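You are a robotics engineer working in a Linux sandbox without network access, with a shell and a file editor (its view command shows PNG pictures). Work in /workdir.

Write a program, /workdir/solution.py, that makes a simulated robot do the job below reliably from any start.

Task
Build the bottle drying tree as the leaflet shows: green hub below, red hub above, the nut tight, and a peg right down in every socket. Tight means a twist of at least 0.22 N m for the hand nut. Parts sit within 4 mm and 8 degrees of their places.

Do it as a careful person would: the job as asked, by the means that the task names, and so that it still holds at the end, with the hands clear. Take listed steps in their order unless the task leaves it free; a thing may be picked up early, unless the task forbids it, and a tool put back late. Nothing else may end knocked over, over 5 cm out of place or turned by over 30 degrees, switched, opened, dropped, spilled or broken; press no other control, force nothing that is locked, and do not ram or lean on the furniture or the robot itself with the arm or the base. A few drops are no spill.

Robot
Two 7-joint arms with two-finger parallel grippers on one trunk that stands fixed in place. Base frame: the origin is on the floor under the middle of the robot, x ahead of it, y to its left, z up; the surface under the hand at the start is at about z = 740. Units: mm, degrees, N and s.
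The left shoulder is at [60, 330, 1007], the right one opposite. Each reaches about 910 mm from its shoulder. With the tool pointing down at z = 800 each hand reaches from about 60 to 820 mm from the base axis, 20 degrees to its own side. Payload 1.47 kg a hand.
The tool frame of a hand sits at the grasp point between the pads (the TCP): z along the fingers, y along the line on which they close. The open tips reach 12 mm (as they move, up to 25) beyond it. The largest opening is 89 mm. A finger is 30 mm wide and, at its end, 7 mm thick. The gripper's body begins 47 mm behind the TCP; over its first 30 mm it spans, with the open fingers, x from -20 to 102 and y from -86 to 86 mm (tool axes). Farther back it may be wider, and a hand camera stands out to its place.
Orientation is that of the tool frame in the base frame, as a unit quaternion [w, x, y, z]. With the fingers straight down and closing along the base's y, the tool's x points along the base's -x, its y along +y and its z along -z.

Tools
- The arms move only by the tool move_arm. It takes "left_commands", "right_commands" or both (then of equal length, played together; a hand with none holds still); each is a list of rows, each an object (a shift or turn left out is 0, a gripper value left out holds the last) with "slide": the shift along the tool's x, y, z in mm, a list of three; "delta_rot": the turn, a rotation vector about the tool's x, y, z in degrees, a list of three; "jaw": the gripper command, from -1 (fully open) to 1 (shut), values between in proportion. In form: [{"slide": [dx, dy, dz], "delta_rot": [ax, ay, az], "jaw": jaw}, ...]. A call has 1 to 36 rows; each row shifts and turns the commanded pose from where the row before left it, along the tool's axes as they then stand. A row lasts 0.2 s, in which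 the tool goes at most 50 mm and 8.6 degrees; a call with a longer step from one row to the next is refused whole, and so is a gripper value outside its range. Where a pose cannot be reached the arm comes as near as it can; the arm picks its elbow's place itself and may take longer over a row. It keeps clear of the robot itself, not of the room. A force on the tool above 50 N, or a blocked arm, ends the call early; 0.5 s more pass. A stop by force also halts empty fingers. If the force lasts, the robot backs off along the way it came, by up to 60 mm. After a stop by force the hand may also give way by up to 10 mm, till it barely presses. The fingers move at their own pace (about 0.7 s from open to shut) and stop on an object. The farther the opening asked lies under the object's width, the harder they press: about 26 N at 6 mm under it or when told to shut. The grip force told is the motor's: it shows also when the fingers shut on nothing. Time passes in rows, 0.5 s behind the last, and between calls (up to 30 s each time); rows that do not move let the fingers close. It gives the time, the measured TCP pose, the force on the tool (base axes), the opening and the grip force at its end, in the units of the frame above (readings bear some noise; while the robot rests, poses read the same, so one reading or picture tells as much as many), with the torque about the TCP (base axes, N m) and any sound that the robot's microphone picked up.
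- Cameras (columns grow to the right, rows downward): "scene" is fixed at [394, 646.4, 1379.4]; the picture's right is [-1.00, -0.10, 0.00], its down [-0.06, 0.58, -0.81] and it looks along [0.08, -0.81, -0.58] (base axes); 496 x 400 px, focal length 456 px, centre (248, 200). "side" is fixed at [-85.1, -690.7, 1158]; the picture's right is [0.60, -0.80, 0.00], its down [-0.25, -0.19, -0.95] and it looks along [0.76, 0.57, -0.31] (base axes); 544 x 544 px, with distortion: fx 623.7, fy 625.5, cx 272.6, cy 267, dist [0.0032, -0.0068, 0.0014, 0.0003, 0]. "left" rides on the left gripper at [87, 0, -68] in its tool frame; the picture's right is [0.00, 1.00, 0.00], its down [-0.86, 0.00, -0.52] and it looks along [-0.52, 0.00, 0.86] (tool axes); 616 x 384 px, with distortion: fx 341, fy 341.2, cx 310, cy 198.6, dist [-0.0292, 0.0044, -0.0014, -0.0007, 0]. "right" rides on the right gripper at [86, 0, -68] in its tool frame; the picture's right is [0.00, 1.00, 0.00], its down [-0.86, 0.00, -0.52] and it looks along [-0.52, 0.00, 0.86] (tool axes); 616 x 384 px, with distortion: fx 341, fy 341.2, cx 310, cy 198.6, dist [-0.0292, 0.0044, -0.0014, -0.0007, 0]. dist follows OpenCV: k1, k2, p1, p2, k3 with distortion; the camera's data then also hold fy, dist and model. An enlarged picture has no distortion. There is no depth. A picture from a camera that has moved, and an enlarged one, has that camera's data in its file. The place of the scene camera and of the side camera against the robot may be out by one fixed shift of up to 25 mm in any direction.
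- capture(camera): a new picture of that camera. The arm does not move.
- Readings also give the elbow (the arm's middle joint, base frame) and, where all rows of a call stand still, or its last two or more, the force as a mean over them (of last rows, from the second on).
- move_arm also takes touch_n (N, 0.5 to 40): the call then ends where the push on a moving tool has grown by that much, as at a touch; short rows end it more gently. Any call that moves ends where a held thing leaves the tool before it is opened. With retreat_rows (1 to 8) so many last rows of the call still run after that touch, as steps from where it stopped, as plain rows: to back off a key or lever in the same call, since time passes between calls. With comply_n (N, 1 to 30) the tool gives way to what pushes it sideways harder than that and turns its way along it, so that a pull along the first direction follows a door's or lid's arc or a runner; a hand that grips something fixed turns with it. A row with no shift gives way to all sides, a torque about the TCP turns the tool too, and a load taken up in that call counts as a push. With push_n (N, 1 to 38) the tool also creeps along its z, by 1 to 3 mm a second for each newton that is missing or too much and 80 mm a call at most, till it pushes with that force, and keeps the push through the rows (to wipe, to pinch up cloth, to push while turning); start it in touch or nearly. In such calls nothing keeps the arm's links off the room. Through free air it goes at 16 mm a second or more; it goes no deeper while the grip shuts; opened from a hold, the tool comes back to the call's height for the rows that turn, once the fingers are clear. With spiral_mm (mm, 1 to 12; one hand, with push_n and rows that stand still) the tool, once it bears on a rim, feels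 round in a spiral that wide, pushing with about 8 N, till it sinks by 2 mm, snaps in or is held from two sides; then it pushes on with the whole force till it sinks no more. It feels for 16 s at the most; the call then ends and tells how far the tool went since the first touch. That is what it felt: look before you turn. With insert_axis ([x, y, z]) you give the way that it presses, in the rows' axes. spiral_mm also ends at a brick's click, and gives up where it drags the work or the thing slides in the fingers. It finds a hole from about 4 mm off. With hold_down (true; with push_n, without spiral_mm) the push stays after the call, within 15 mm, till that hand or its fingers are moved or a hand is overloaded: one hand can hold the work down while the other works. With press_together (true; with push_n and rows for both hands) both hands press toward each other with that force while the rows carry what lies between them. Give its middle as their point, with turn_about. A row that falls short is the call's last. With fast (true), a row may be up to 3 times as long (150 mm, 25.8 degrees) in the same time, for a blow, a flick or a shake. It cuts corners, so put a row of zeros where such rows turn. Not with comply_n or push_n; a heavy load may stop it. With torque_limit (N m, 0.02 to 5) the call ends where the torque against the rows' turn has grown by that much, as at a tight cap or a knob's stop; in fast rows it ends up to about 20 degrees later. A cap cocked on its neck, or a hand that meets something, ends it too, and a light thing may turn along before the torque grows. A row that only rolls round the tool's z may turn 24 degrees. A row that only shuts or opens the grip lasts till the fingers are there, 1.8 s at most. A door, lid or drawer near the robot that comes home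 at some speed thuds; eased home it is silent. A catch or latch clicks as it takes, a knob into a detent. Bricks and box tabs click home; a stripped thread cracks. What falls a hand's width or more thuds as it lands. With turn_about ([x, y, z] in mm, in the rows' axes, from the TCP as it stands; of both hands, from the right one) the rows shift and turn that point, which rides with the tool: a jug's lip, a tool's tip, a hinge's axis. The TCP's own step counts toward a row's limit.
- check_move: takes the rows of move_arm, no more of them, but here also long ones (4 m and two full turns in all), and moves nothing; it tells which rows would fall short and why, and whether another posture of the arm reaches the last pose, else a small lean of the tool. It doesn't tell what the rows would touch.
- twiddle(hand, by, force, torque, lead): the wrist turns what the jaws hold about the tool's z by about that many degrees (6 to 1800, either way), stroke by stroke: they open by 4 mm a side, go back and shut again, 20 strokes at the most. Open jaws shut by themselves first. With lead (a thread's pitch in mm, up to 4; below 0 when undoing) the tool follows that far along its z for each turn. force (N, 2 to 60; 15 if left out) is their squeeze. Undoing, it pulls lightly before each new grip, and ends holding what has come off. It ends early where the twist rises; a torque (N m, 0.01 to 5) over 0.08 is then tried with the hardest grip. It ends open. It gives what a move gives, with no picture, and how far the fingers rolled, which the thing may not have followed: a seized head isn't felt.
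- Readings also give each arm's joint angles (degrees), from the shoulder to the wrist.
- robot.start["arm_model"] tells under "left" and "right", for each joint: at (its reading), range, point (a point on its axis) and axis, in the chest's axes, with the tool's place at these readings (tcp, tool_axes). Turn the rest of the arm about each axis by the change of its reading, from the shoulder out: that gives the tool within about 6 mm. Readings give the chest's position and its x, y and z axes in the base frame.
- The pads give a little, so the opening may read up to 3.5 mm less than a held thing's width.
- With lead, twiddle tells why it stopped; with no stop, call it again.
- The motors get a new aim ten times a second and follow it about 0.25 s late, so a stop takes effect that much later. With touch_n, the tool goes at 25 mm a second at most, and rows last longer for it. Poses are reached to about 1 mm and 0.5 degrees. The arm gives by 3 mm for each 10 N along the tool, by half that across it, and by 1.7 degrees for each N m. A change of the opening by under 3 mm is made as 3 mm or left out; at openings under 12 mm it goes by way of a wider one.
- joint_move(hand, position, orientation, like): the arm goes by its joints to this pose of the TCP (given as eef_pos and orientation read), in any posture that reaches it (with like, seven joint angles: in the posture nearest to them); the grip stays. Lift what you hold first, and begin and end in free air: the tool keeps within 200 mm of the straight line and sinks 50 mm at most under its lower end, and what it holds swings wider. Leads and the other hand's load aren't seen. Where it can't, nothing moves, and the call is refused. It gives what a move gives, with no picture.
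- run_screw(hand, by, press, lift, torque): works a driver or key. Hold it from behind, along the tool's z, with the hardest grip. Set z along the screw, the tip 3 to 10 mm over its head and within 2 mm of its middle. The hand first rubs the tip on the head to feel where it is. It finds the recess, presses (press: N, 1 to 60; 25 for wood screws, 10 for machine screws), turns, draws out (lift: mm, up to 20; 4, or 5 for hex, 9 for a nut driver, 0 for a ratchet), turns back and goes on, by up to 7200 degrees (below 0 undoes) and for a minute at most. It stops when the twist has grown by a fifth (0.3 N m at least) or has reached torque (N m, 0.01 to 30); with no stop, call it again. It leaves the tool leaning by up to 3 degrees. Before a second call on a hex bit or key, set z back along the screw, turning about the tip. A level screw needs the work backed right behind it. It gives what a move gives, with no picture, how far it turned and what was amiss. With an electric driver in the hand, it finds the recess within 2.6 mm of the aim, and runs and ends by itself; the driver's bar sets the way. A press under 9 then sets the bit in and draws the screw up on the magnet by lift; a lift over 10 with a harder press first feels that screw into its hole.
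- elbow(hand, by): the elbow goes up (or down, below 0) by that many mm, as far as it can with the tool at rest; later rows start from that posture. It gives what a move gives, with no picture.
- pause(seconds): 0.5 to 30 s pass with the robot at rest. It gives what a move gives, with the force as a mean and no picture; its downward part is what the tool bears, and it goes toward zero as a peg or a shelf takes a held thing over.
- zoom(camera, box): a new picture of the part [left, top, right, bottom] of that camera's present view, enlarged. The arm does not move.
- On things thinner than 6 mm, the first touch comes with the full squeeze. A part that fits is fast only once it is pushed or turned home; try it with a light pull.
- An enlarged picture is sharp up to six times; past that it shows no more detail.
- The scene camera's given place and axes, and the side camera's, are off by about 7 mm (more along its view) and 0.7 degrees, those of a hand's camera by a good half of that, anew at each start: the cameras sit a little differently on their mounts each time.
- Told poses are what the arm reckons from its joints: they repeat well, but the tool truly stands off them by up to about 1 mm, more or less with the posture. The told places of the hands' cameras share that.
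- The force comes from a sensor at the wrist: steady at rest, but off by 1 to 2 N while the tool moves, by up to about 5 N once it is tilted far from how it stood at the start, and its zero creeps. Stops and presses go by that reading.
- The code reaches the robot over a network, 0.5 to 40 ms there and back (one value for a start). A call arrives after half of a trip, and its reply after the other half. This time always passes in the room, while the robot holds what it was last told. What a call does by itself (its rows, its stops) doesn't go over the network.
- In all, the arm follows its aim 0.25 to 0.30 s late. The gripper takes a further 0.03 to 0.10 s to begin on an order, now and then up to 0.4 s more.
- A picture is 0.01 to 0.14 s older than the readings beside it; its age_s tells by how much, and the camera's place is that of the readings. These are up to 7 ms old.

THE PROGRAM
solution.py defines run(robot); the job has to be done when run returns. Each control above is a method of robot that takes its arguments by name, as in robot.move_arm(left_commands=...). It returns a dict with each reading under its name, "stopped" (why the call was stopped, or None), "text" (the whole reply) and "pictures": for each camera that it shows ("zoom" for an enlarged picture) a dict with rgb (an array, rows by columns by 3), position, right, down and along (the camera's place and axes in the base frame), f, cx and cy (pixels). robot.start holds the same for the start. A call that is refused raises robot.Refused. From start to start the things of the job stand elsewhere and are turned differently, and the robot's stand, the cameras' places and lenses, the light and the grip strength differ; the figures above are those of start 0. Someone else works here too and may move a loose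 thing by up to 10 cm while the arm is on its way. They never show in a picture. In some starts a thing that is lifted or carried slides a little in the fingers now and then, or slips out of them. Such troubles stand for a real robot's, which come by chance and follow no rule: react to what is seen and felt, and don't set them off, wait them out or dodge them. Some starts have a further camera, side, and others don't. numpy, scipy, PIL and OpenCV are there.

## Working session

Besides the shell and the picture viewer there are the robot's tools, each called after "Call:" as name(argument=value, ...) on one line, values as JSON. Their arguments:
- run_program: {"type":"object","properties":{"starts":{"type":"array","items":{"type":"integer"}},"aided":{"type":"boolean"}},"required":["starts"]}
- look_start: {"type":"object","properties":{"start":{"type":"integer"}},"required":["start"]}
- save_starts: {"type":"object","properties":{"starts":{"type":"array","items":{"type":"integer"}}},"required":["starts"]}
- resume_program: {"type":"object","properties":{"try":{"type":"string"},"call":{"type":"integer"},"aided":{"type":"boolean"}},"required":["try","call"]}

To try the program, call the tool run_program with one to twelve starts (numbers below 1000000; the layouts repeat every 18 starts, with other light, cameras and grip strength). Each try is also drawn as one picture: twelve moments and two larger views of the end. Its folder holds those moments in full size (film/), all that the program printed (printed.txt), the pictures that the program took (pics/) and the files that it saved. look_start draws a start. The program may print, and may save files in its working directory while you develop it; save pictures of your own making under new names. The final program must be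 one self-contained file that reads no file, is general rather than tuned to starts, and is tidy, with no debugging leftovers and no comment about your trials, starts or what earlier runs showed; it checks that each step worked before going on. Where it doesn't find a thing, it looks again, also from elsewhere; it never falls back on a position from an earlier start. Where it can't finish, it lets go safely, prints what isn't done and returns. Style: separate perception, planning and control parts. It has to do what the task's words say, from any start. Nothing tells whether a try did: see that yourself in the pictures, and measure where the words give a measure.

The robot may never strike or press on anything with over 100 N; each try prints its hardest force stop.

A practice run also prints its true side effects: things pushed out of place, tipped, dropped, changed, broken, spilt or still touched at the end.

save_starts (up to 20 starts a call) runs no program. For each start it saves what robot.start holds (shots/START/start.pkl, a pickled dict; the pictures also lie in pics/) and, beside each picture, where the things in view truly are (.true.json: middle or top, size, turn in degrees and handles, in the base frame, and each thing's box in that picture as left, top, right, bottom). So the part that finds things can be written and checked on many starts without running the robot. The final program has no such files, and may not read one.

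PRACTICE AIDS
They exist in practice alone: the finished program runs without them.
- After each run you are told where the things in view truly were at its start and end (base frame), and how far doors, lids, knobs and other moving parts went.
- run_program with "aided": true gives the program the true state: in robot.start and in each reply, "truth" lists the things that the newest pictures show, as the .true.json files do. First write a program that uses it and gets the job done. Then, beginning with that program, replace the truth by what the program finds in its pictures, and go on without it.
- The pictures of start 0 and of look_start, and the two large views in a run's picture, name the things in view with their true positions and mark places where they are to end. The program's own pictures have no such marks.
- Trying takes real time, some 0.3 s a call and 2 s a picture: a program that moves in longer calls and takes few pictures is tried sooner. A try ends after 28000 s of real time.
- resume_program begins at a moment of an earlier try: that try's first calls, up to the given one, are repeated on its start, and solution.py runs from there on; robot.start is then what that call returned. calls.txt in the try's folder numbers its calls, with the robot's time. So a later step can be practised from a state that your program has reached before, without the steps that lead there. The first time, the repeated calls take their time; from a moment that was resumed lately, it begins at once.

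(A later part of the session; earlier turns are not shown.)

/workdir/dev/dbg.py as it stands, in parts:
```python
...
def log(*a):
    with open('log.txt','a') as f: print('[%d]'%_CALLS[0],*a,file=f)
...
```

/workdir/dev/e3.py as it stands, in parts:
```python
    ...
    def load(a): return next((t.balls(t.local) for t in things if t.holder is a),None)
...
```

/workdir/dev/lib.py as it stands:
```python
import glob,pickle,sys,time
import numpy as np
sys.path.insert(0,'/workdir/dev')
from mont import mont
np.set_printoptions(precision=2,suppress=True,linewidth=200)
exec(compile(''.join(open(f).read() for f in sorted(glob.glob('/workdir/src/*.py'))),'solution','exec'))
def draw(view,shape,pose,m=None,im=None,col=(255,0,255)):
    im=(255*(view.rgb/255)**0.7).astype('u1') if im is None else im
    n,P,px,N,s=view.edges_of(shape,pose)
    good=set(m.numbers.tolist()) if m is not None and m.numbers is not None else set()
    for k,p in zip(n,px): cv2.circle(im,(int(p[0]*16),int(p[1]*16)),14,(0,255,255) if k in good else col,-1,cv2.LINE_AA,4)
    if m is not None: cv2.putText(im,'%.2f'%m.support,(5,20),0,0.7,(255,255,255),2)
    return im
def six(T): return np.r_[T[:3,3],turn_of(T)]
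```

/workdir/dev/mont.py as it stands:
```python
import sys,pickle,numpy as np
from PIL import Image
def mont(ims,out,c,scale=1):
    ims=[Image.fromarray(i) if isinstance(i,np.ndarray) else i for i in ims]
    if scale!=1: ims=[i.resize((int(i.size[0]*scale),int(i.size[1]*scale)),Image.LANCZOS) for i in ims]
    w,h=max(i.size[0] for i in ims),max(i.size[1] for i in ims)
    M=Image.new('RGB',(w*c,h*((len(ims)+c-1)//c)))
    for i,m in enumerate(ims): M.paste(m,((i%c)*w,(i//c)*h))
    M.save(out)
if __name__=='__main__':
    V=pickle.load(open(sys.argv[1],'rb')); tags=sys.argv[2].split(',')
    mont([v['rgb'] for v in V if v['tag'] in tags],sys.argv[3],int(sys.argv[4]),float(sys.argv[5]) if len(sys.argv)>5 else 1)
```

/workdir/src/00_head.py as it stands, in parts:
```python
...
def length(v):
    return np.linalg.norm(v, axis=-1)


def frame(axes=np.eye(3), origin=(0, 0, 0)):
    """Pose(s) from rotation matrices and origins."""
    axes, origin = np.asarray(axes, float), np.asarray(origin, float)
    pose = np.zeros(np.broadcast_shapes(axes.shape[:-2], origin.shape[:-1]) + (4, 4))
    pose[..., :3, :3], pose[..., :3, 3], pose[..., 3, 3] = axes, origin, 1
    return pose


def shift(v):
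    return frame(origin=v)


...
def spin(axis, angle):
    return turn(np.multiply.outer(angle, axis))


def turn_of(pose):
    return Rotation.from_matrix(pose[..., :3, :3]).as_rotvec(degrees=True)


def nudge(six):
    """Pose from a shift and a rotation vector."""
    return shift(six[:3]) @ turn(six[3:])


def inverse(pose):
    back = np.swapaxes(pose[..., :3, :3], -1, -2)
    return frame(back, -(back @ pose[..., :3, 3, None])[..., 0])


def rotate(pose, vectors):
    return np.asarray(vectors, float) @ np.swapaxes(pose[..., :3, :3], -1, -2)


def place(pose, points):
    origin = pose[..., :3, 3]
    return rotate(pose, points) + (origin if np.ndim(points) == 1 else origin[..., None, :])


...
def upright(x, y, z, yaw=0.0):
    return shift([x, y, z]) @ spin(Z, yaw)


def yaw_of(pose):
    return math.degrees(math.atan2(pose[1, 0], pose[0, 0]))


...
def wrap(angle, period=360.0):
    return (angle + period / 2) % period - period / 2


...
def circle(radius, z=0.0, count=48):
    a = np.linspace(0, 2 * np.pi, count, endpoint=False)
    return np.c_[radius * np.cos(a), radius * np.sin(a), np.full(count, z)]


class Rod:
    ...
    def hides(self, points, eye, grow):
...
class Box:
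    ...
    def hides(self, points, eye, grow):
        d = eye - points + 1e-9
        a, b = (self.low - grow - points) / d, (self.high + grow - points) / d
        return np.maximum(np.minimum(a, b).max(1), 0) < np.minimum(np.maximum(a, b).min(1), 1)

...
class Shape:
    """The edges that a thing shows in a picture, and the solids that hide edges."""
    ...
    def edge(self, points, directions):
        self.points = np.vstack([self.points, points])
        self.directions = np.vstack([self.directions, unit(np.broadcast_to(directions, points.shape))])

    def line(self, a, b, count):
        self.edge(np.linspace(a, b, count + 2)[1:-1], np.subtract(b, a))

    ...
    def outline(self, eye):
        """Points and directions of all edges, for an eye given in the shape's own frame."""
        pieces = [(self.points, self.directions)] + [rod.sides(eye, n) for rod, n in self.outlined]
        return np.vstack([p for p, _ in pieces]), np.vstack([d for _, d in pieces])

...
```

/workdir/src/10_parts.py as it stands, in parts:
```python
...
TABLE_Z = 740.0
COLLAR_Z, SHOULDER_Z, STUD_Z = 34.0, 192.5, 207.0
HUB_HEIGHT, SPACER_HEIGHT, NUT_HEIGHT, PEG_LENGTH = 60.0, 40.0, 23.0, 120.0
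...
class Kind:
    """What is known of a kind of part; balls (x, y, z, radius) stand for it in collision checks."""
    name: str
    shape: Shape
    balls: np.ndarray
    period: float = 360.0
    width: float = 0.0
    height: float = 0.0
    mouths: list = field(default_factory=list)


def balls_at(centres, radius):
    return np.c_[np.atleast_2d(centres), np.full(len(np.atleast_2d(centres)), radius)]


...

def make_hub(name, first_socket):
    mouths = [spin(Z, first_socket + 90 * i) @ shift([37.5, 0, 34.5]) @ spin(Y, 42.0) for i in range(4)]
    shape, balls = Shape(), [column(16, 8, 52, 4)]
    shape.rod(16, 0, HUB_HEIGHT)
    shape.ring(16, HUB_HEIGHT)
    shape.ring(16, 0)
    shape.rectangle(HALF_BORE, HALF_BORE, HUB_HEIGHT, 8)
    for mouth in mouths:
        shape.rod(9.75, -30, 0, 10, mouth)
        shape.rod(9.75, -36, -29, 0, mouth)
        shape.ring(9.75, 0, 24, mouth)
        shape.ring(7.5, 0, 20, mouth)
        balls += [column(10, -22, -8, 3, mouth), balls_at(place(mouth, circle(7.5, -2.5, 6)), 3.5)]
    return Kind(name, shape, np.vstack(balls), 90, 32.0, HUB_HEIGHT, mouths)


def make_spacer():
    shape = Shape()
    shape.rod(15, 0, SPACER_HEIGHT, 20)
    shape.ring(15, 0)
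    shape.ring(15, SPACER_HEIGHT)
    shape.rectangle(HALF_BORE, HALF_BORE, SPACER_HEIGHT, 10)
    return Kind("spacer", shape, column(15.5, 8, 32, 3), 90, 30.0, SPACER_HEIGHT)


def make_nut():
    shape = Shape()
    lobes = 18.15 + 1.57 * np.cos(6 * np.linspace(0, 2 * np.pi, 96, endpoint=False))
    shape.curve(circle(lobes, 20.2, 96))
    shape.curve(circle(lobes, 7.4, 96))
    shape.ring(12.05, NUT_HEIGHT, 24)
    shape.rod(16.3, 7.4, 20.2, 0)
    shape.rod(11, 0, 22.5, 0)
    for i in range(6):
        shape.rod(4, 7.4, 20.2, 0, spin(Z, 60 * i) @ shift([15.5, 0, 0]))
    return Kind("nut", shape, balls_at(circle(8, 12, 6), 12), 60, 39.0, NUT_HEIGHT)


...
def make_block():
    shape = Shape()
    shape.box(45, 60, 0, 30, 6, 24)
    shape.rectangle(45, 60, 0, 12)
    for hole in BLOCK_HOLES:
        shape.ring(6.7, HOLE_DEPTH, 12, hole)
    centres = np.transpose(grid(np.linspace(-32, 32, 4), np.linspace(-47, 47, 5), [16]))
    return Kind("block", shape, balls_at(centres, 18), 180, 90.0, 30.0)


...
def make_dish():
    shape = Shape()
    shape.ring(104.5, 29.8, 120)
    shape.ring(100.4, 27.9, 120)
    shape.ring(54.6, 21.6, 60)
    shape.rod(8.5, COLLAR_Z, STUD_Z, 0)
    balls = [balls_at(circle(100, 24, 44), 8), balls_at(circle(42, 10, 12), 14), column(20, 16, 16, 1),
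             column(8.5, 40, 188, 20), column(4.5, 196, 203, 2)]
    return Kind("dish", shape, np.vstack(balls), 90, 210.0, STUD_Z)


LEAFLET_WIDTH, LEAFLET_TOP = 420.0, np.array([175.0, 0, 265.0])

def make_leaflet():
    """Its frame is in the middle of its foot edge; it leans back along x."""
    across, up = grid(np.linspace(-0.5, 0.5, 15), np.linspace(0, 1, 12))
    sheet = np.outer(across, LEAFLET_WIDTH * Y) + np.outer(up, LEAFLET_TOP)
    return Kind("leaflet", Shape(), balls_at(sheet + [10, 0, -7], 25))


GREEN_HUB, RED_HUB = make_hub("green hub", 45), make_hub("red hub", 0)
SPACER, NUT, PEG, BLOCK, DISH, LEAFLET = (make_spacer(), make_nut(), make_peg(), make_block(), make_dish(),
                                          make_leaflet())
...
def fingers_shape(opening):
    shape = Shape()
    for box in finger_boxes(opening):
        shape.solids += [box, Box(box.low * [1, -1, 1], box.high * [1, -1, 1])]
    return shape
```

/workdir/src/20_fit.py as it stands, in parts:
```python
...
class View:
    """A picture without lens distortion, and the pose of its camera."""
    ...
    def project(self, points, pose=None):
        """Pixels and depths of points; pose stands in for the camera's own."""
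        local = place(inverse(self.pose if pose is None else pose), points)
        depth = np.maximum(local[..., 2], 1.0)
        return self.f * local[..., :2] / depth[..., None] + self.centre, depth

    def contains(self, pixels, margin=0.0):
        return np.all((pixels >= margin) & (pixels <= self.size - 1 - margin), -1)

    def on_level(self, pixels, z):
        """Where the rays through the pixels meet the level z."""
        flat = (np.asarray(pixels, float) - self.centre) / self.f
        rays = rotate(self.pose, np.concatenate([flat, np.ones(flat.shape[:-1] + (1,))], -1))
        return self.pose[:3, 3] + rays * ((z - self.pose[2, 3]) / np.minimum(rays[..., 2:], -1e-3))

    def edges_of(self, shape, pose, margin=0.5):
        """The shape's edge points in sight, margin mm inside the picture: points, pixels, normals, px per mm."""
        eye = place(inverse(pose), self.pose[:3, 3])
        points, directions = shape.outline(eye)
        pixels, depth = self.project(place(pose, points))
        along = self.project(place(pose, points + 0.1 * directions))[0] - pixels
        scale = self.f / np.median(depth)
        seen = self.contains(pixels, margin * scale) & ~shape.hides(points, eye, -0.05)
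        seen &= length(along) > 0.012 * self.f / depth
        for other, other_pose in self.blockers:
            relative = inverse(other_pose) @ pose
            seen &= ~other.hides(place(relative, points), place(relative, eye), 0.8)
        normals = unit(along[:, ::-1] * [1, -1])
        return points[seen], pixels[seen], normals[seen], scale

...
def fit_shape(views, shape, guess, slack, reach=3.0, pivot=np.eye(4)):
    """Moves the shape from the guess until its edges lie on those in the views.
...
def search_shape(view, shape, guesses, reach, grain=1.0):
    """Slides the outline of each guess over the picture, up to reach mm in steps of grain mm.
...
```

View /tmp/m.png

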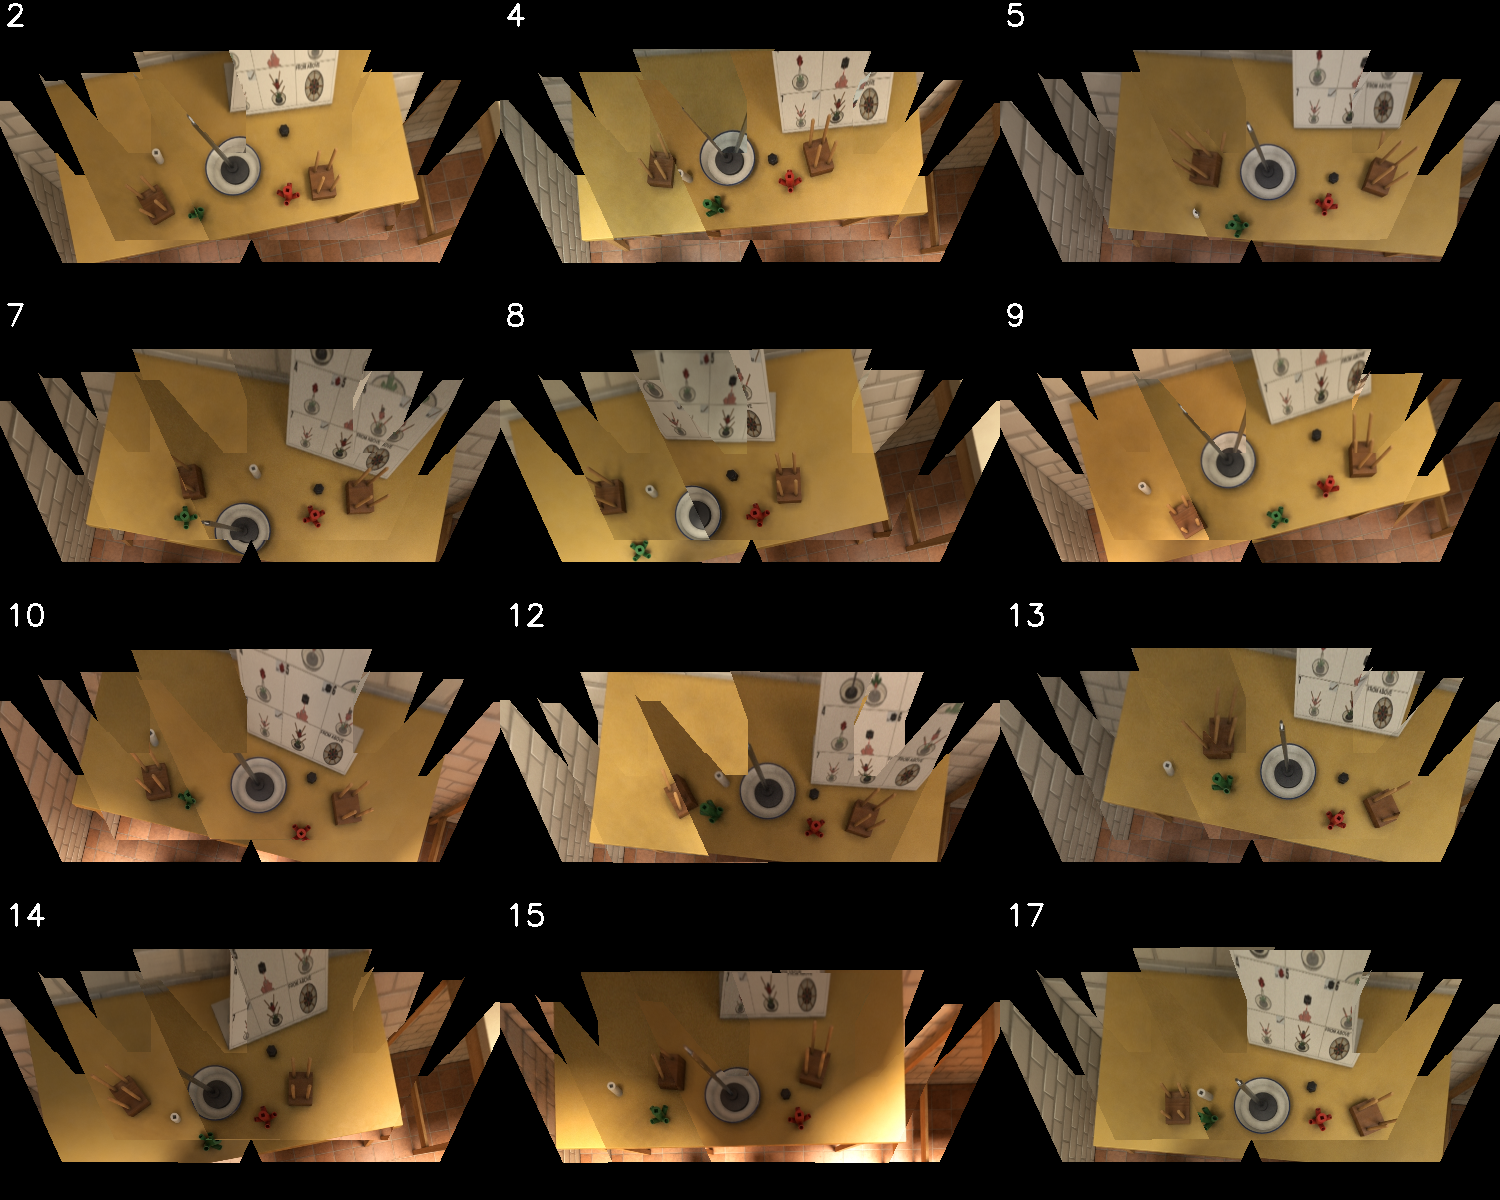

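```bash
cd /workdir && cat > dev/t2.py <<'E'
from lib import *
S={}
for f in sorted(glob.glob('/workdir/data/survey_*.pkl')):
    D=pickle.load(open(f,'rb'))
    for d in D[:4]:
        v=View(d['pic']); c=cv2.GaussianBlur(v.rgb.astype('f4'),(0,0),1.0)+6
        r,b=np.log(c[...,0]/c[...,1]),np.log(c[...,2]/c[...,1]); y=b<np.percentile(b,25)
        r-=np.median(r[y]); b-=np.median(b[y]); tab=((abs(r)<.1)&(b<.2)).astype('f4')
        L=np.log(c[...,1]/((cv2.blur(c[...,1]*tab,(121,121))+.01*np.median(c[...,1][y]))/(cv2.blur(tab,(121,121))+.01)))
        for t in d['truth']:
            n=t['name']; C=np.array(t['centre'])
            pts={'drip dish':C*[1,1,0]+circle(80,760),'peg block':C+circle(15,13),'hand nut':C+circle(6,4),'spacer':C+circle(5,-2)}.get(n,C+circle(10,0))
            if n in('drying peg','leaflet'): continue
            px=v.project(pts)[0]; px=px[v.contains(px)].round().astype(int)
            if len(px)<20: continue
            S.setdefault(n,[]).append([np.median(m[px[:,1],px[:,0]]) for m in(r,b,L)])
for n,x in S.items(): print(n,len(x),*np.percentile(x,[0,10,50,90,100],axis=0).T)
D=pickle.load(open('/workdir/data/survey_12.pkl','rb')); v=View(D[0]['pic'])
print(v.on_level([[510,2],[472,68]],0),v.on_level([[497,75],[385,380]],740))
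E
cd dev && python3 t2.py
```

```text
drip dish 45 [-0.21 -0.2  -0.19 -0.18 -0.17] [0.51 0.52 0.54 0.56 0.58] [0.13 0.21 0.27 0.36 0.41]
green hub 28 [-0.77 -0.76 -0.72 -0.64 -0.62] [-0.05 -0.04  0.    0.06  0.17] [-0.72 -0.59 -0.41 -0.29 -0.11]
spacer 29 [-0.2  -0.19 -0.16 -0.14 -0.12] [0.42 0.46 0.5  0.54 0.56] [-0.    0.12  0.27  0.37  0.45]
peg block 23 [0.13 0.14 0.15 0.17 0.17] [0.12 0.13 0.16 0.19 0.24] [-0.61 -0.52 -0.48 -0.42 -0.37]
hand nut 37 [-0.19 -0.18 -0.16 -0.1  -0.06] [0.38 0.5  0.56 0.58 0.59] [-1.29 -1.17 -1.08 -0.9  -0.87]
red hub 29 [0.72 0.77 0.86 0.95 1.  ] [0.12 0.19 0.26 0.38 0.42] [-1.48 -1.22 -1.06 -0.87 -0.65]
[[ 267.56 1010.35    0.  ]
 [ 458.23  941.19    0.  ]] [[ 333.91  641.31  740.  ]
 [1009.85  573.13  740.  ]]
```

```bash
cd /workdir && cat > src/30_find.py <<'E'
# ======================================================================================
# Perception: finding things by their colour, and telling how they stand
# ======================================================================================

CELL = 4.0
FIELD = np.stack(np.meshgrid(np.arange(150, 1300, CELL), np.arange(-900, 900, CELL), indexing="ij"), -1)


def sort_colours(rgb):
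    """Masks of the colours that matter. They are judged against the table's, which cancels light and cast."""
    colour = cv2.GaussianBlur(rgb.astype(np.float32), (0, 0), 1.0) + 6
    green = colour[..., 1]
    red, blue = np.log(colour[..., 0] / green), np.log(colour[..., 2] / green)
    yellowest = blue <= np.percentile(blue, 25)
    red, blue = red - np.median(red[yellowest]), blue - np.median(blue[yellowest])
    table = ((np.abs(red) < 0.1) & (blue < 0.2)).astype(np.float32)
    light = np.log(green * (cv2.blur(table, (121, 121)) + 0.01)
                   / (cv2.blur(green * table, (121, 121)) + 0.01 * np.median(green[yellowest])))
    grey = (blue > 0.28) & (np.abs(red + 0.16) < 0.2)
    return {"table": table, "green": red < -0.4, "red": red > 0.5, "grey": grey, "white": grey & (light > -0.3),
            "black": grey & (light < -0.55), "wood": (red > 0.05) & (red < 0.3) & (blue > 0.05) & (blue < 0.33)}


def offsets_within(radius):
    steps = np.arange(-(radius // CELL), radius // CELL + 1) * CELL
    return np.stack(np.meshgrid(steps, steps, indexing="ij"), -1)


def share_under(layer, stencil):
    return cv2.filter2D(layer, -1, (stencil / stencil.sum()).astype(np.float32), borderType=cv2.BORDER_CONSTANT)


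class Chart:
    """A wide view, sorted by colour and laid out over the table as if seen from above."""

    def __init__(self, view):
        self.view, self.masks = view, sort_colours(view.rgb)

    def layer(self, colour, height=0.0):
        """Which cells of FIELD show the colour at that height over the table, and which are in sight."""
        points = np.dstack([FIELD, np.full(FIELD.shape[:2], TABLE_Z + height)])
        pixels = self.view.project(points)[0]
        seen = self.view.contains(pixels, 2)
        seen[seen] = ~self.view.blocked(points[seen], 3.0)
        shown = cv2.remap(self.masks[colour].astype(np.float32), pixels.astype(np.float32), None, cv2.INTER_LINEAR)
        return shown * seen, seen.astype(np.float32)

    def spots(self, kind):
        """Places where a patch of the kind's colour and size lies, the likeliest first."""
        colour, radius, height = kind.patch
        shown, seen = self.layer(colour, height)
        away = length(offsets_within(radius + 36))
        inside, around = away <= radius, (away > radius + 16) & (away <= radius + 36)
        score = (share_under(shown, inside) - 2 * share_under(shown, around)) * (share_under(seen, inside) > 0.85)
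        found = []
        while score.max() > 0.4 and len(found) < 4:
            best = FIELD[np.unravel_index(score.argmax(), score.shape)]
            near = length(FIELD - best) < 2 * radius
            found.append(np.r_[FIELD[near & (score > score.max() - 0.05)].mean(0), TABLE_Z])
            score[near] = 0
        return found


def merged_layer(charts, colour):
    shown, seen = np.sum([chart.layer(colour) for chart in charts], 0)
    return shown / np.maximum(seen, 1)


def table_outline(charts):
    """Corners of the smallest convex patch that holds all that was seen of the table."""
    bare = cv2.morphologyEx((merged_layer(charts, "table") > 0.45).astype(np.uint8), cv2.MORPH_OPEN, np.ones((11, 11)))
    return cv2.convexHull(FIELD[bare > 0].astype(np.float32))


def wall_behind(outline):
    """The upright plane (normal, offset) through the table's far edge."""
    toward_robot = rotate(spin(Z, wrap(cv2.minAreaRect(outline)[2], 90)), -X)
    return toward_robot, (outline[:, 0] @ toward_robot[:2]).min()


def find_leaflet(charts):
    """The leaflet's pose, from the long straight edge where white meets the table; None if it does not show."""
    white, offsets = merged_layer(charts, "white"), offsets_within(LEAFLET_WIDTH / 2 + 50)
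    best_score, guess = 0.55, None
    for yaw in np.arange(-60, 60, 2.0):
        back, across = np.moveaxis(offsets @ spin(Z, yaw)[:2, :2], -1, 0)
        inside = (np.abs(back - 10) < 10) & (np.abs(across) < LEAFLET_WIDTH / 2)
        around = (np.abs(back) < 20) & (np.abs(across) < LEAFLET_WIDTH / 2 + 40) & ~inside
        score = share_under(white, inside) - share_under(white, around)
        if score.max() > best_score:
            best_score, guess = score.max(), upright(*FIELD[np.unravel_index(score.argmax(), score.shape)], TABLE_Z, yaw)
    if guess is None:
        return None
    return fit_shape([chart.view for chart in charts], LEAFLET.shape, guess, [8, 20, 2, 0.1, 0.1, 2], 15)[0]


def recognise(view, shape, guesses, slack, reach, grain=1.0):
    """The best fit that starts from one of the guesses, shifted level by up to reach mm, and its support."""
    scores, pixels = search_shape(view, shape, guesses, reach, grain)
    fits = [fit_shape([view], shape, frame(guesses[i, :3, :3], view.on_level(pixels[i], guesses[i, 2, 3])), slack,
                      2.5 * grain) for i in np.argsort(-scores)[:3]]
    return max(fits, key=lambda fit: fit[1])


def yawed(pose, period, step=7.5):
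    """The pose turned about the upright through its origin, in steps over one period."""
    return shift(pose[:3, 3]) @ spin(Z, np.arange(-period / 2, period / 2, step)) @ frame(pose[:3, :3])


def solve_mount(sightings):
    """How a camera sits off its told place, from sightings (told camera pose, hub in the camera's frame).

    Gives the correction, and by how much (mm) the sightings still disagree.
    """
    told, seen = np.swapaxes(sightings, 0, 1)
    seen, first = seen @ shift(40 * Z), told[0] @ seen[0]

    def misfit(values):
        misses = inverse(upright(*values[6:]) @ shift(40 * Z)) @ told @ nudge(values[:6]) @ seen
        return np.r_[misses[:, :3, 3].ravel() / 0.4, turn_of(misses).ravel() / 0.3,
                     values[:6] / [4, 4, 4, 0.5, 0.5, 0.5], (values[8] - TABLE_Z) / 0.5]

    solution = least_squares(misfit, np.r_[np.zeros(6), first[:3, 3], yaw_of(first)], loss="soft_l1", f_scale=2.0)
    return nudge(solution.x[:6]), 0.4 * np.abs(solution.fun[:3 * len(told)]).max()


E
python3 - <<'E'
import re
p='/workdir/src/20_fit.py'; s=open(p).read()
s=s.replace('''        for other, other_pose in self.blockers:
            relative = inverse(other_pose) @ pose
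            seen &= ~other.hides(place(relative, points), place(relative, eye), 0.8)
''','''        seen &= ~self.blocked(place(pose, points), 0.8)
''')
s=s.replace('''    def edges_of(self''','''    def blocked(self, points, grow):
        """Which points lie behind one of the blockers, these grown by so many mm."""
        hidden = np.zeros(len(points), bool)
        for shape, pose in self.blockers:
            hidden |= shape.hides(place(inverse(pose), points), place(inverse(pose), self.pose[:3, 3]), grow)
        return hidden

    def edges_of(self''')
open(p,'w').write(s)
p='/workdir/src/10_parts.py'; s=open(p).read()
s=s.replace('''    """What is known of a kind of part; balls (x, y, z, radius) stand for it in collision checks."""''','''    """What is known of a kind of part.

    balls (x, y, z, radius) stand for it in collision checks; period is the least turn that leaves it
    looking the same; patch is the colour, radius and height of the patch that it makes seen from above.
    """''')
s=s.replace('''    height: float = 0.0
    mouths''','''    height: float = 0.0
    patch: tuple = ()
    mouths''')
s=s.replace('def make_hub(name, first_socket)','def make_hub(colour, first_socket)').replace('return Kind(name, shape, np.vstack(balls), 90, 32.0, HUB_HEIGHT, mouths)','return Kind(f"{colour} hub", shape, np.vstack(balls), 90, 32.0, HUB_HEIGHT, (colour, 32, 30), mouths)').replace('make_hub("green hub", 45), make_hub("red hub", 0)','make_hub("green", 45), make_hub("red", 0)')
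s=s.replace('30.0, SPACER_HEIGHT)','30.0, SPACER_HEIGHT, ("white", 17, 20))').replace('39.0, NUT_HEIGHT)','39.0, NUT_HEIGHT, ("black", 18, 14))').replace('180, 90.0, 30.0)','180, 90.0, 30.0, ("wood", 56, 20))').replace('90, 210.0, STUD_Z)','90, 210.0, STUD_Z, ("grey", 102, 26))')
s=s.replace('np.array([175.0, 0, 265.0])','np.array([139.0, 0, 265.0])')
s=s.replace('''    return Kind("leaflet", Shape(), balls_at(sheet + [10, 0, -7], 25))''','''    shape, corner = Shape(), LEAFLET_WIDTH / 2 * Y
    shape.line(-corner + 2 * Z, corner + 2 * Z, 40)
    for side in (-corner, corner):
        shape.line(side, side + LEAFLET_TOP, 30)
    return Kind("leaflet", shape, balls_at(sheet + [10, 0, -7], 25))''')
open(p,'w').write(s)
p='/workdir/dev/lib.py'; s=open(p).read()
s=s[:s.index('def draw')]+'''def draw(view,shape,pose,txt=None,im=None,col=(0,255,255)):
    im=(255*(view.rgb/255)**0.7).astype('u1') if im is None else im
    for p in view.edges_of(shape,pose)[1]: cv2.circle(im,(int(p[0]*16),int(p[1]*16)),16,col,-1,cv2.LINE_AA,4)
    if txt: cv2.putText(im,txt,(5,20),0,0.7,(255,255,255),2)
    return im
def six(T): return np.r_[T[:3,3],turn_of(T)]
KINDS={'drip dish':DISH,'green hub':GREEN_HUB,'red hub':RED_HUB,'spacer':SPACER,'drying peg':PEG,'hand nut':NUT,'peg block':BLOCK}
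'''
open(p,'w').write(s)
E
cat > dev/t3.py <<'E'
from lib import *
ims=[]
for f in sorted(glob.glob('/workdir/data/survey_*.pkl'),key=lambda f:int(f.split('_')[-1][:-4])):
    D=pickle.load(open(f,'rb')); C=[]
    t0=time.time()
    for d in D[:4]:
        v=View(d['pic']); v.blockers.append((fingers_shape(d['opening']),d['pose'])); C.append(Chart(v))
    L=find_leaflet(C); o=table_outline(C); w=wall_behind(o)
    print(f[-7:],'leaflet',place(L,[96,0,0.]),round(yaw_of(L)-90,1),'wall',w,'t %.1f'%(time.time()-t0))
    ims.append(draw(C[3].view,LEAFLET.shape,L,f[-7:]))
    T={(t['name'],tuple(t['centre'])) for d in D for t in d['truth']}
    for n,k in KINDS.items():
        if k is PEG: continue
        P=np.array([c for m,c in T if m==n])
        print('   ',n,[[int(length(P[:,:2]-s[:2]).min()) for s in c.spots(k)] for c in C],end='')
    print(' t %.1f'%(time.time()-t0))
    for d in D[:4]:
        for t,p in d['zooms']:
            k=KINDS[t['name']]; v=View(p); v.blockers.append((fingers_shape(d['opening']),d['pose']))
            g=upright(t['centre'][0]+7,t['centre'][1]-6,740)
            P,s=recognise(v,k.shape,yawed(g,k.period),[5,5,5,.3,.3,8],22,1.0 if k.width<50 else 2)
            print('    %s %.2f (%.0f %.0f %.0f|%.0f)'%(k.name[:5],s,*(P[:3,3]-[*t['centre'][:2],740]),wrap(yaw_of(P)-t['yaw'],k.period)),end='')
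    print(' t %.1f'%(time.time()-t0))
mont(ims,'/tmp/m.png',3,0.8)
E
cd dev && python3 t3.py
```

```text
y_2.pkl leaflet [1151.11  315.59  739.78] -78.1 wall (array([-0.98, -0.18,  0.  ]), np.float64(-1095.4110520434206)) t 1.0
    drip dish [[27], [7, 326], [24, 402], [6]]    green hub [[2], [2], [], []]    red hub [[], [5], [6], [7]]    spacer [[7, 430, 248, 407], [8, 797, 699, 407], [333, 1132, 984], [778, 339, 336, 208]]    hand nut [[13, 220], [213], [193], [11, 196, 113]]    peg block [[8], [6], [5], [4, 376]] t 2.3
    dish 0.83 (0 0 6|-40)    green 0.96 (2 2 3|-1)    space 0.99 (4 0 5|-1)    block 0.85 (4 1 3|0)    red h 0.95 (-3 4 -4|-1)    nut 0.77 (-10 3 0|1)    block 0.92 (-3 4 -6|0) t 2.9
y_4.pkl leaflet [ 882.83 -326.68  741.15] -83.5 wall (array([-1.  , -0.08,  0.  ]), np.float64(-1101.8347934978246)) t 0.9
    drip dish [[68], [1], [40], [10]]    green hub [[3], [2], [], [4]]    red hub [[], [3], [3], [1]]    spacer [[4, 320, 119, 452], [5, 509, 491, 461], [992, 187, 817, 258], [9, 264, 956, 646]]    hand nut [[4, 141, 271, 219], [4], [430, 290, 649, 696], [0, 465, 605, 620]]Traceback (most recent call last):
  File "/workdir/dev/t3.py", line 15, in <module>
    print('   ',n,[[int(length(P[:,:2]-s[:2]).min()) for s in c.spots(k)] for c in C],end='')
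                               ~^^^^^^
IndexError: too many indices for array: array is 1-dimensional, but 2 were indexed
```

View /tmp/m.png

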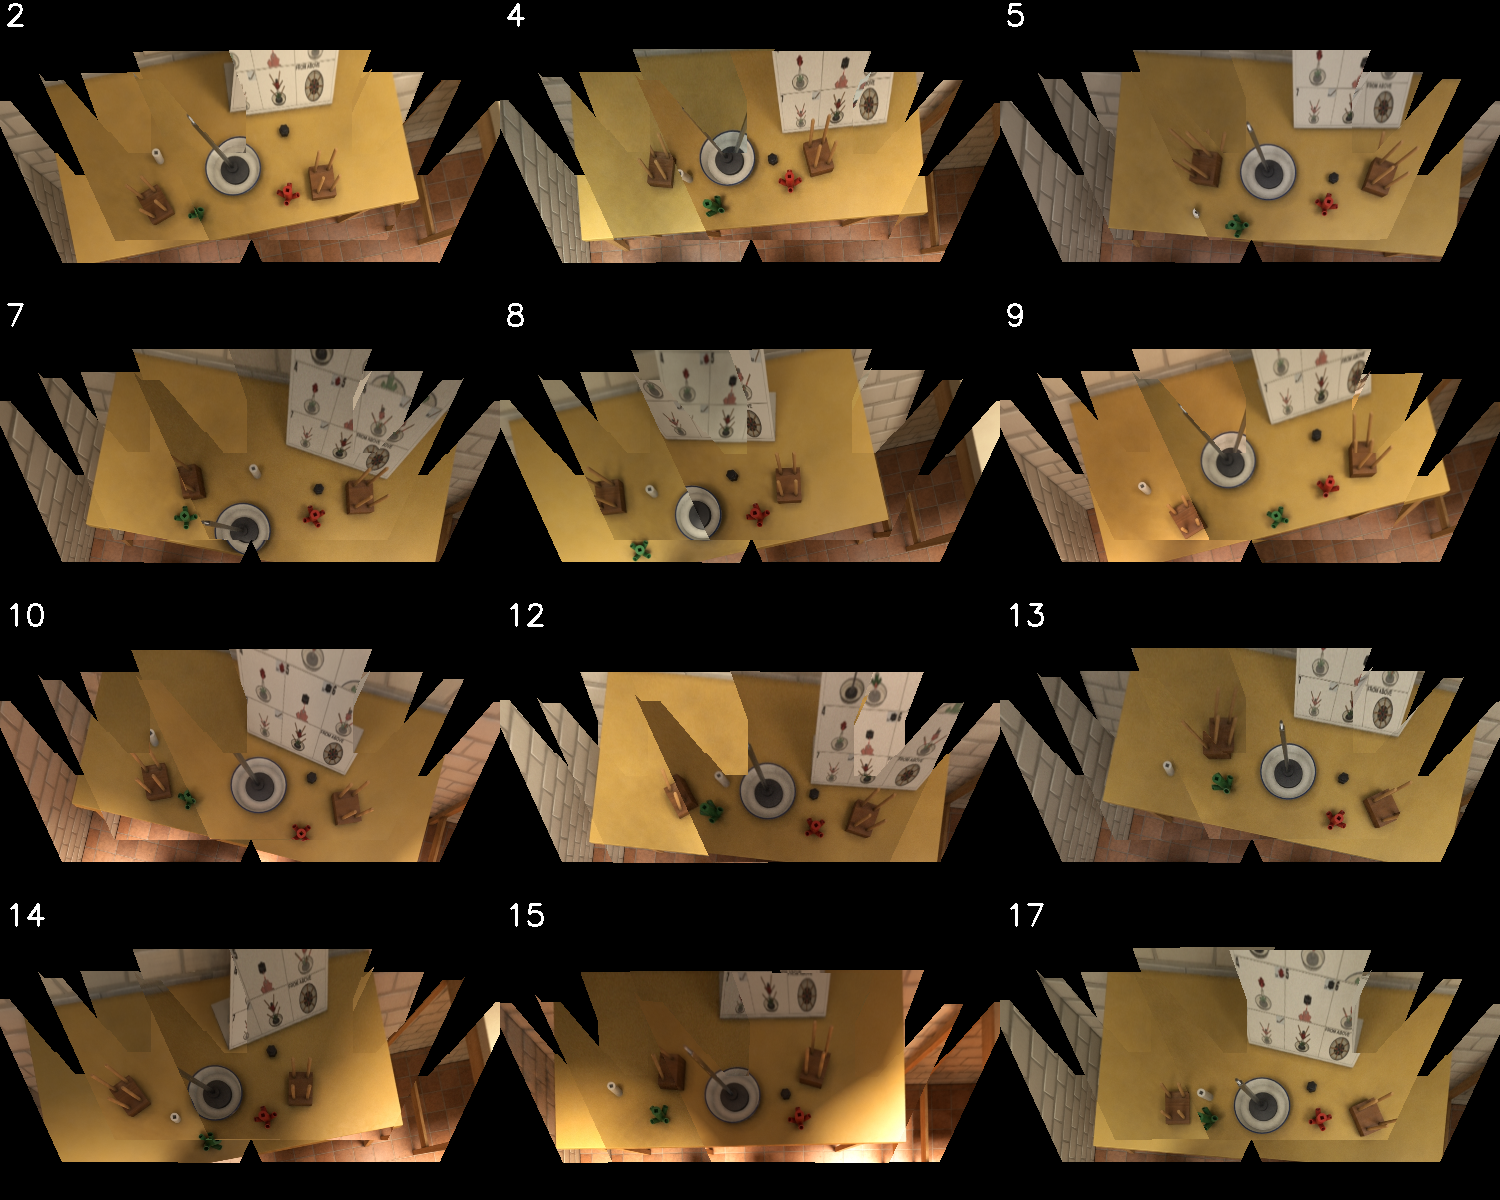

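```bash
cd /workdir && python3 - <<'E'
p='/workdir/src/30_find.py'; s=open(p).read()
a=s.index('    def spots(self, kind):'); b=s.index('def merged_layer')
s=s[:a]+'''    def spots(self, kind):
        """Places where a patch of the kind's colour and size lies on the table, the likeliest first."""
        colour, radius, height = kind.patch
        (shown, seen), table = self.layer(colour, height), self.layer("table", height)[0]
        away = length(offsets_within(radius + 32))
        inside, around = away <= radius, (away > radius + 10) & (away <= radius + 32)
        in_sight = share_under(seen, around) + 1e-3
        score = share_under(shown, inside) + share_under(0.4 * (table - seen) - shown, around) / in_sight
        score *= (share_under(seen, inside) > 0.9) & (in_sight > 0.6)
        found = []
        while score.max() > 0.35 and len(found) < 3:
            best = FIELD[np.unravel_index(score.argmax(), score.shape)]
            near = length(FIELD - best) < 2 * radius
            found.append(np.r_[FIELD[near & (score > score.max() - 0.05)].mean(0), TABLE_Z])
            score[near] = 0
        return found


'''+s[b:]
s=s.replace('''    white, offsets = merged_layer(charts, "white"), offsets_within(LEAFLET_WIDTH / 2 + 50)
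    best_score, guess = 0.55, None''','''    white, table = merged_layer(charts, "white"), merged_layer(charts, "table")
    offsets, best_score, guess = offsets_within(LEAFLET_WIDTH / 2 + 70), 0.2, None''')
s=s.replace('''        around = (np.abs(back) < 20) & (np.abs(across) < LEAFLET_WIDTH / 2 + 40) & ~inside
        score = share_under(white, inside) - share_under(white, around)
''','''        before = (np.abs(back + 10) < 10) & (np.abs(across) < LEAFLET_WIDTH / 2)
        score = share_under(white, inside) * share_under(table, before)
        for side in (-1, 1):
            beside = (np.abs(back - 20) < 20) & (np.abs(side * across - LEAFLET_WIDTH / 2 - 30) < 30)
            score *= np.clip(2 * share_under(table, beside), 0.5, 1)
''')
open(p,'w').write(s)
p='/workdir/dev/t3.py'; s=open(p).read()
s=s.replace("P=np.array([c for m,c in T if m==n])","P=np.array([c for m,c in T if m==n]+[(0,0,0)])").replace("print('   ',n,","print(' ',n[:5],")
open(p,'w').write(s)
E
cd dev && rm /tmp/m.png; python3 t3.py
```

```text
y_2.pkl leaflet [ 960.06 -107.36  740.81] -85.8 wall (array([-0.98, -0.18,  0.  ]), np.float64(-1095.4110520434206)) t 1.7
  drip  [[35], [7, 315], [410], [7]]  green [[2], [1], [], []]  red h [[], [4], [6], [6]]  space [[4, 250, 538], [11, 349, 704], [335, 706, 383], [206, 356, 334]]  hand  [[13], [], [], [11]]  peg b [[6], [7], [6], [5]] t 3.9
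    dish 0.83 (0 0 6|-40)    green 0.96 (2 2 3|-1)    space 0.99 (4 0 5|-1)    block 0.85 (4 1 3|0)    red h 0.95 (-3 4 -4|-1)    nut 0.77 (-10 3 0|1)    block 0.92 (-3 4 -6|0) t 4.5
y_4.pkl leaflet [ 882.77 -326.71  741.17] -83.5 wall (array([-1.  , -0.08,  0.  ]), np.float64(-1101.8347934978246)) t 1.6
  drip  [[], [1], [], [23]]  green [[2], [3], [], [4]]  red h [[], [5], [5], [0]]  space [[4, 118, 180], [3, 368, 488], [190, 798, 260], [11, 265, 434]]  hand  [[4, 272], [4], [], [0, 601]]  peg b [[706], [707, 719], [715], [717]] t 3.9
    dish 0.84 (-3 -0 -1|7)    green 0.95 (-2 -1 -2|-0)    space 1.00 (-1 -1 -1|0)    red h 0.95 (4 2 -6|0)    nut 0.72 (-1 0 1|1) t 4.3
y_5.pkl leaflet [ 883.33 -383.86  740.96] -89.9 wall (array([-1.  ,  0.08,  0.  ]), np.float64(-1057.479912788086)) t 1.6
  drip  [[], [1], [34], [6]]  green [[1], [1], [], [4]]  red h [[], [], [3], [4]]  space [[4, 384, 269], [3, 281, 255], [391, 395, 311], [392, 857, 529]]  hand  [[], [], [5], [6]]  peg b [[49], [1], [665], [667, 12]] t 3.8
    green 0.96 (1 -0 -2|-1)    space 1.00 (1 1 -1|0)    block 0.91 (1 0 -1|-0)    dish 0.89 (0 5 1|6)    red h 0.93 (2 5 -3|-0)    nut 0.75 (-0 7 3|0) t 4.3
y_7.pkl leaflet [ 743.79 -372.59  740.16] -109.1 wall (array([-0.98,  0.19,  0.  ]), np.float64(-984.4291227031591)) t 1.6
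  drip  [[55], [34], [], [38]]  green [[1], [4], [], []]  red h [[], [], [5], [6]]  space [[11, 14, 299], [2, 241, 164], [2, 22, 278], [3, 273, 176]]  hand  [[310], [305], [6], [6, 519]]  peg b [[8], [5], [5], [9, 28]] t 3.8
    dish 0.73 (3 0 -1|2)    green 0.92 (5 -1 -3|-1)    block 0.90 (6 -2 -4|-1)    red h 0.93 (-5 -2 2|0)    space 0.99 (-5 -3 1|-1)    nut 0.59 (-6 -2 4|0) t 4.4
y_8.pkl leaflet [829.49 104.45 740.91] -90.3 wall (array([-0.98, -0.22,  0.  ]), np.float64(-1019.6832603492746)) t 1.7
  drip  [[3, 367], [3], [], [445]]  green [[0], [], [], []]  red h [[], [3], [12], [7]]  space [[4, 453, 220], [2, 222], [841], [514, 283, 261]]  hand  [[2], [3, 168, 210], [20], [10]]  peg b [[4], [9, 1], [14], [6]] t 3.9
    dish 0.89 (-3 -2 2|35)    green 0.62 (3 -28 0|25)    space 0.99 (-4 -2 2|0)    nut 0.60 (-5 0 5|1)    red h 0.96 (-4 5 8|-0)    block 0.90 (-3 5 7|0) t 4.3
y_9.pkl leaflet [ 958.64 -252.93  739.19] -72.1 wall (array([-0.97, -0.24,  0.  ]), np.float64(-1047.6677691233717)) t 1.6
  drip  [[], [5], [], [15]]  green [[], [7], [8], [8]]  red h [[], [], [4], [6]]  space [[4, 278, 329], [2, 604, 509], [356, 433], [576, 389, 345]]  hand  [[322], [9], [4], [3]]  peg b [[7], [7], [727], [725]] t 3.7
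    dish 0.88 (3 2 1|-26)    space 0.99 (0 1 -2|0)    block 0.87 (3 1 -2|1)    green 0.94 (7 -4 -6|1)    red h 0.94 (9 -4 -5|1)    nut 0.77 (0 -1 2|-0) t 4.2
_10.pkl leaflet [ 777.38 -227.88  740.05] -116.2 wall (array([-0.97,  0.24,  0.  ]), np.float64(-1035.2029295444713)) t 1.4
  drip  [[37], [11], [2], [4]]  green [[6], [4], [], []]  red h [[], [], [2], [3]]  space [[17, 10, 469], [5, 386, 341], [287, 903, 714], [708, 506, 471]]  hand  [[], [11], [4], [7]]  peg b [[10], [6, 198], [3], [6]] t 3.4
    green 0.94 (6 1 0|1)    space 1.00 (6 3 2|1)    block 0.89 (6 1 0|0)    dish 0.88 (-3 -5 2|-43)    red h 0.93 (-5 -2 1|-1)    nut 0.72 (-7 -4 5|-1)    block 0.88 (-5 -4 1|-1) t 3.9
_12.pkl leaflet [ 648.43 -456.88  740.23] -93.7 wall (array([-0.99,  0.1 ,  0.  ]), np.float64(-985.9559488488745)) t 1.4
  drip  [[], [6], [4], [6]]  green [[3], [3], [], [5]]  red h [[], [], [4], [3]]  space [[5, 155, 101], [3, 371, 528], [888, 935, 261], [13, 172, 357]]  hand  [[193], [7], [4], [5]]  peg b [[5], [5], [4], [5]] t 3.4
    green 0.94 (-1 -2 -6|0)    space 1.00 (-2 -2 -5|0)    block 0.82 (-1 -2 -5|0)    dish 0.87 (3 -3 2|24)    red h 0.93 (4 -2 -2|-0)    nut 0.72 (0 -1 5|-1) t 4.0
_13.pkl leaflet [ 885.9  -398.27  741.5 ] -100.9 wall (array([-0.98,  0.2 ,  0.  ]), np.float64(-1103.349383958303)) t 1.5
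  drip  [[], [18], [], [6]]  green [[15], [11], [], [5]]  red h [[], [], [2], [4]]  space [[16, 571, 469], [10, 435, 404], [535, 900, 493], [896, 479, 559]]  hand  [[], [], [5], [5]]  peg b [[], [685], [8, 685], [7, 688]] t 3.5
    green 0.91 (3 -5 10|-0)    space 0.99 (5 -4 8|-0)    dish 0.90 (0 -5 1|10)    red h 0.98 (1 -4 -1|0)    nut 0.72 (-2 -3 5|-0) t 3.9
_14.pkl leaflet [868.   -75.07 738.85] -68.2 wall (array([-0.98, -0.18,  0.  ]), np.float64(-998.2348965548102)) t 1.5
  drip  [[7], [5, 279], [513], [10]]  green [[6], [], [], []]  red h [[], [7], [10], [7]]  space [[4, 573, 108], [3, 704, 445], [271, 869, 273], [557, 229, 263]]  hand  [[7], [6], [], [6]]  peg b [[1], [8, 3], [4], [6]] t 3.5
    dish 0.87 (-7 -0 4|-35)    green 0.99 (-6 1 4|-0)    space 1.00 (-5 1 5|-1)    red h 0.95 (-1 -6 -3|1)    nut 0.76 (-6 -6 3|0)    block 0.90 (-0 -6 -3|0) t 4.0
_15.pkl leaflet [926.71 -87.18 739.8 ] -89.0 wall (array([-1.,  0.,  0.]), np.float64(-1018.0)) t 1.5
  drip  [[3], [5, 368], [479], [5, 461]]  green [[3], [5], [], []]  red h [[], [14], [2], [2]]  space [[4, 442, 383], [8, 266, 500], [518, 856, 446], [329, 919, 443]]  hand  [[], [7], [5, 383], [3, 384]]  peg b [[683], [683, 665], [667], [668]] t 3.5
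    dish 0.85 (-4 4 -2|7)    green 0.95 (-3 4 -1|0)    space 0.98 (-4 4 0|0)    red h 0.89 (-1 0 -3|0)    nut 0.76 (-5 0 3|1) t 3.9
_17.pkl leaflet [ 769.34 -223.61  739.8 ] -101.7 wall (array([-1.  ,  0.08,  0.  ]), np.float64(-991.8951538234899)) t 1.4
  drip  [[], [6], [12], [8]]  green [[5], [5], [], [13]]  red h [[], [], [8], [6]]  space [[8, 149, 183], [6, 275, 163], [573, 969, 301], [9, 570]]  hand  [[200], [3], [10], [9]]  peg b [[9], [4], [11], [11]] t 3.4
    green 0.97 (0 -5 -3|0)    space 1.00 (-0 -5 -2|0)    block 0.88 (1 -5 -3|-0)    dish 0.89 (6 -5 3|34)    red h 0.95 (6 -4 1|-0)    nut 0.73 (4 -5 5|-0) t 3.9
```

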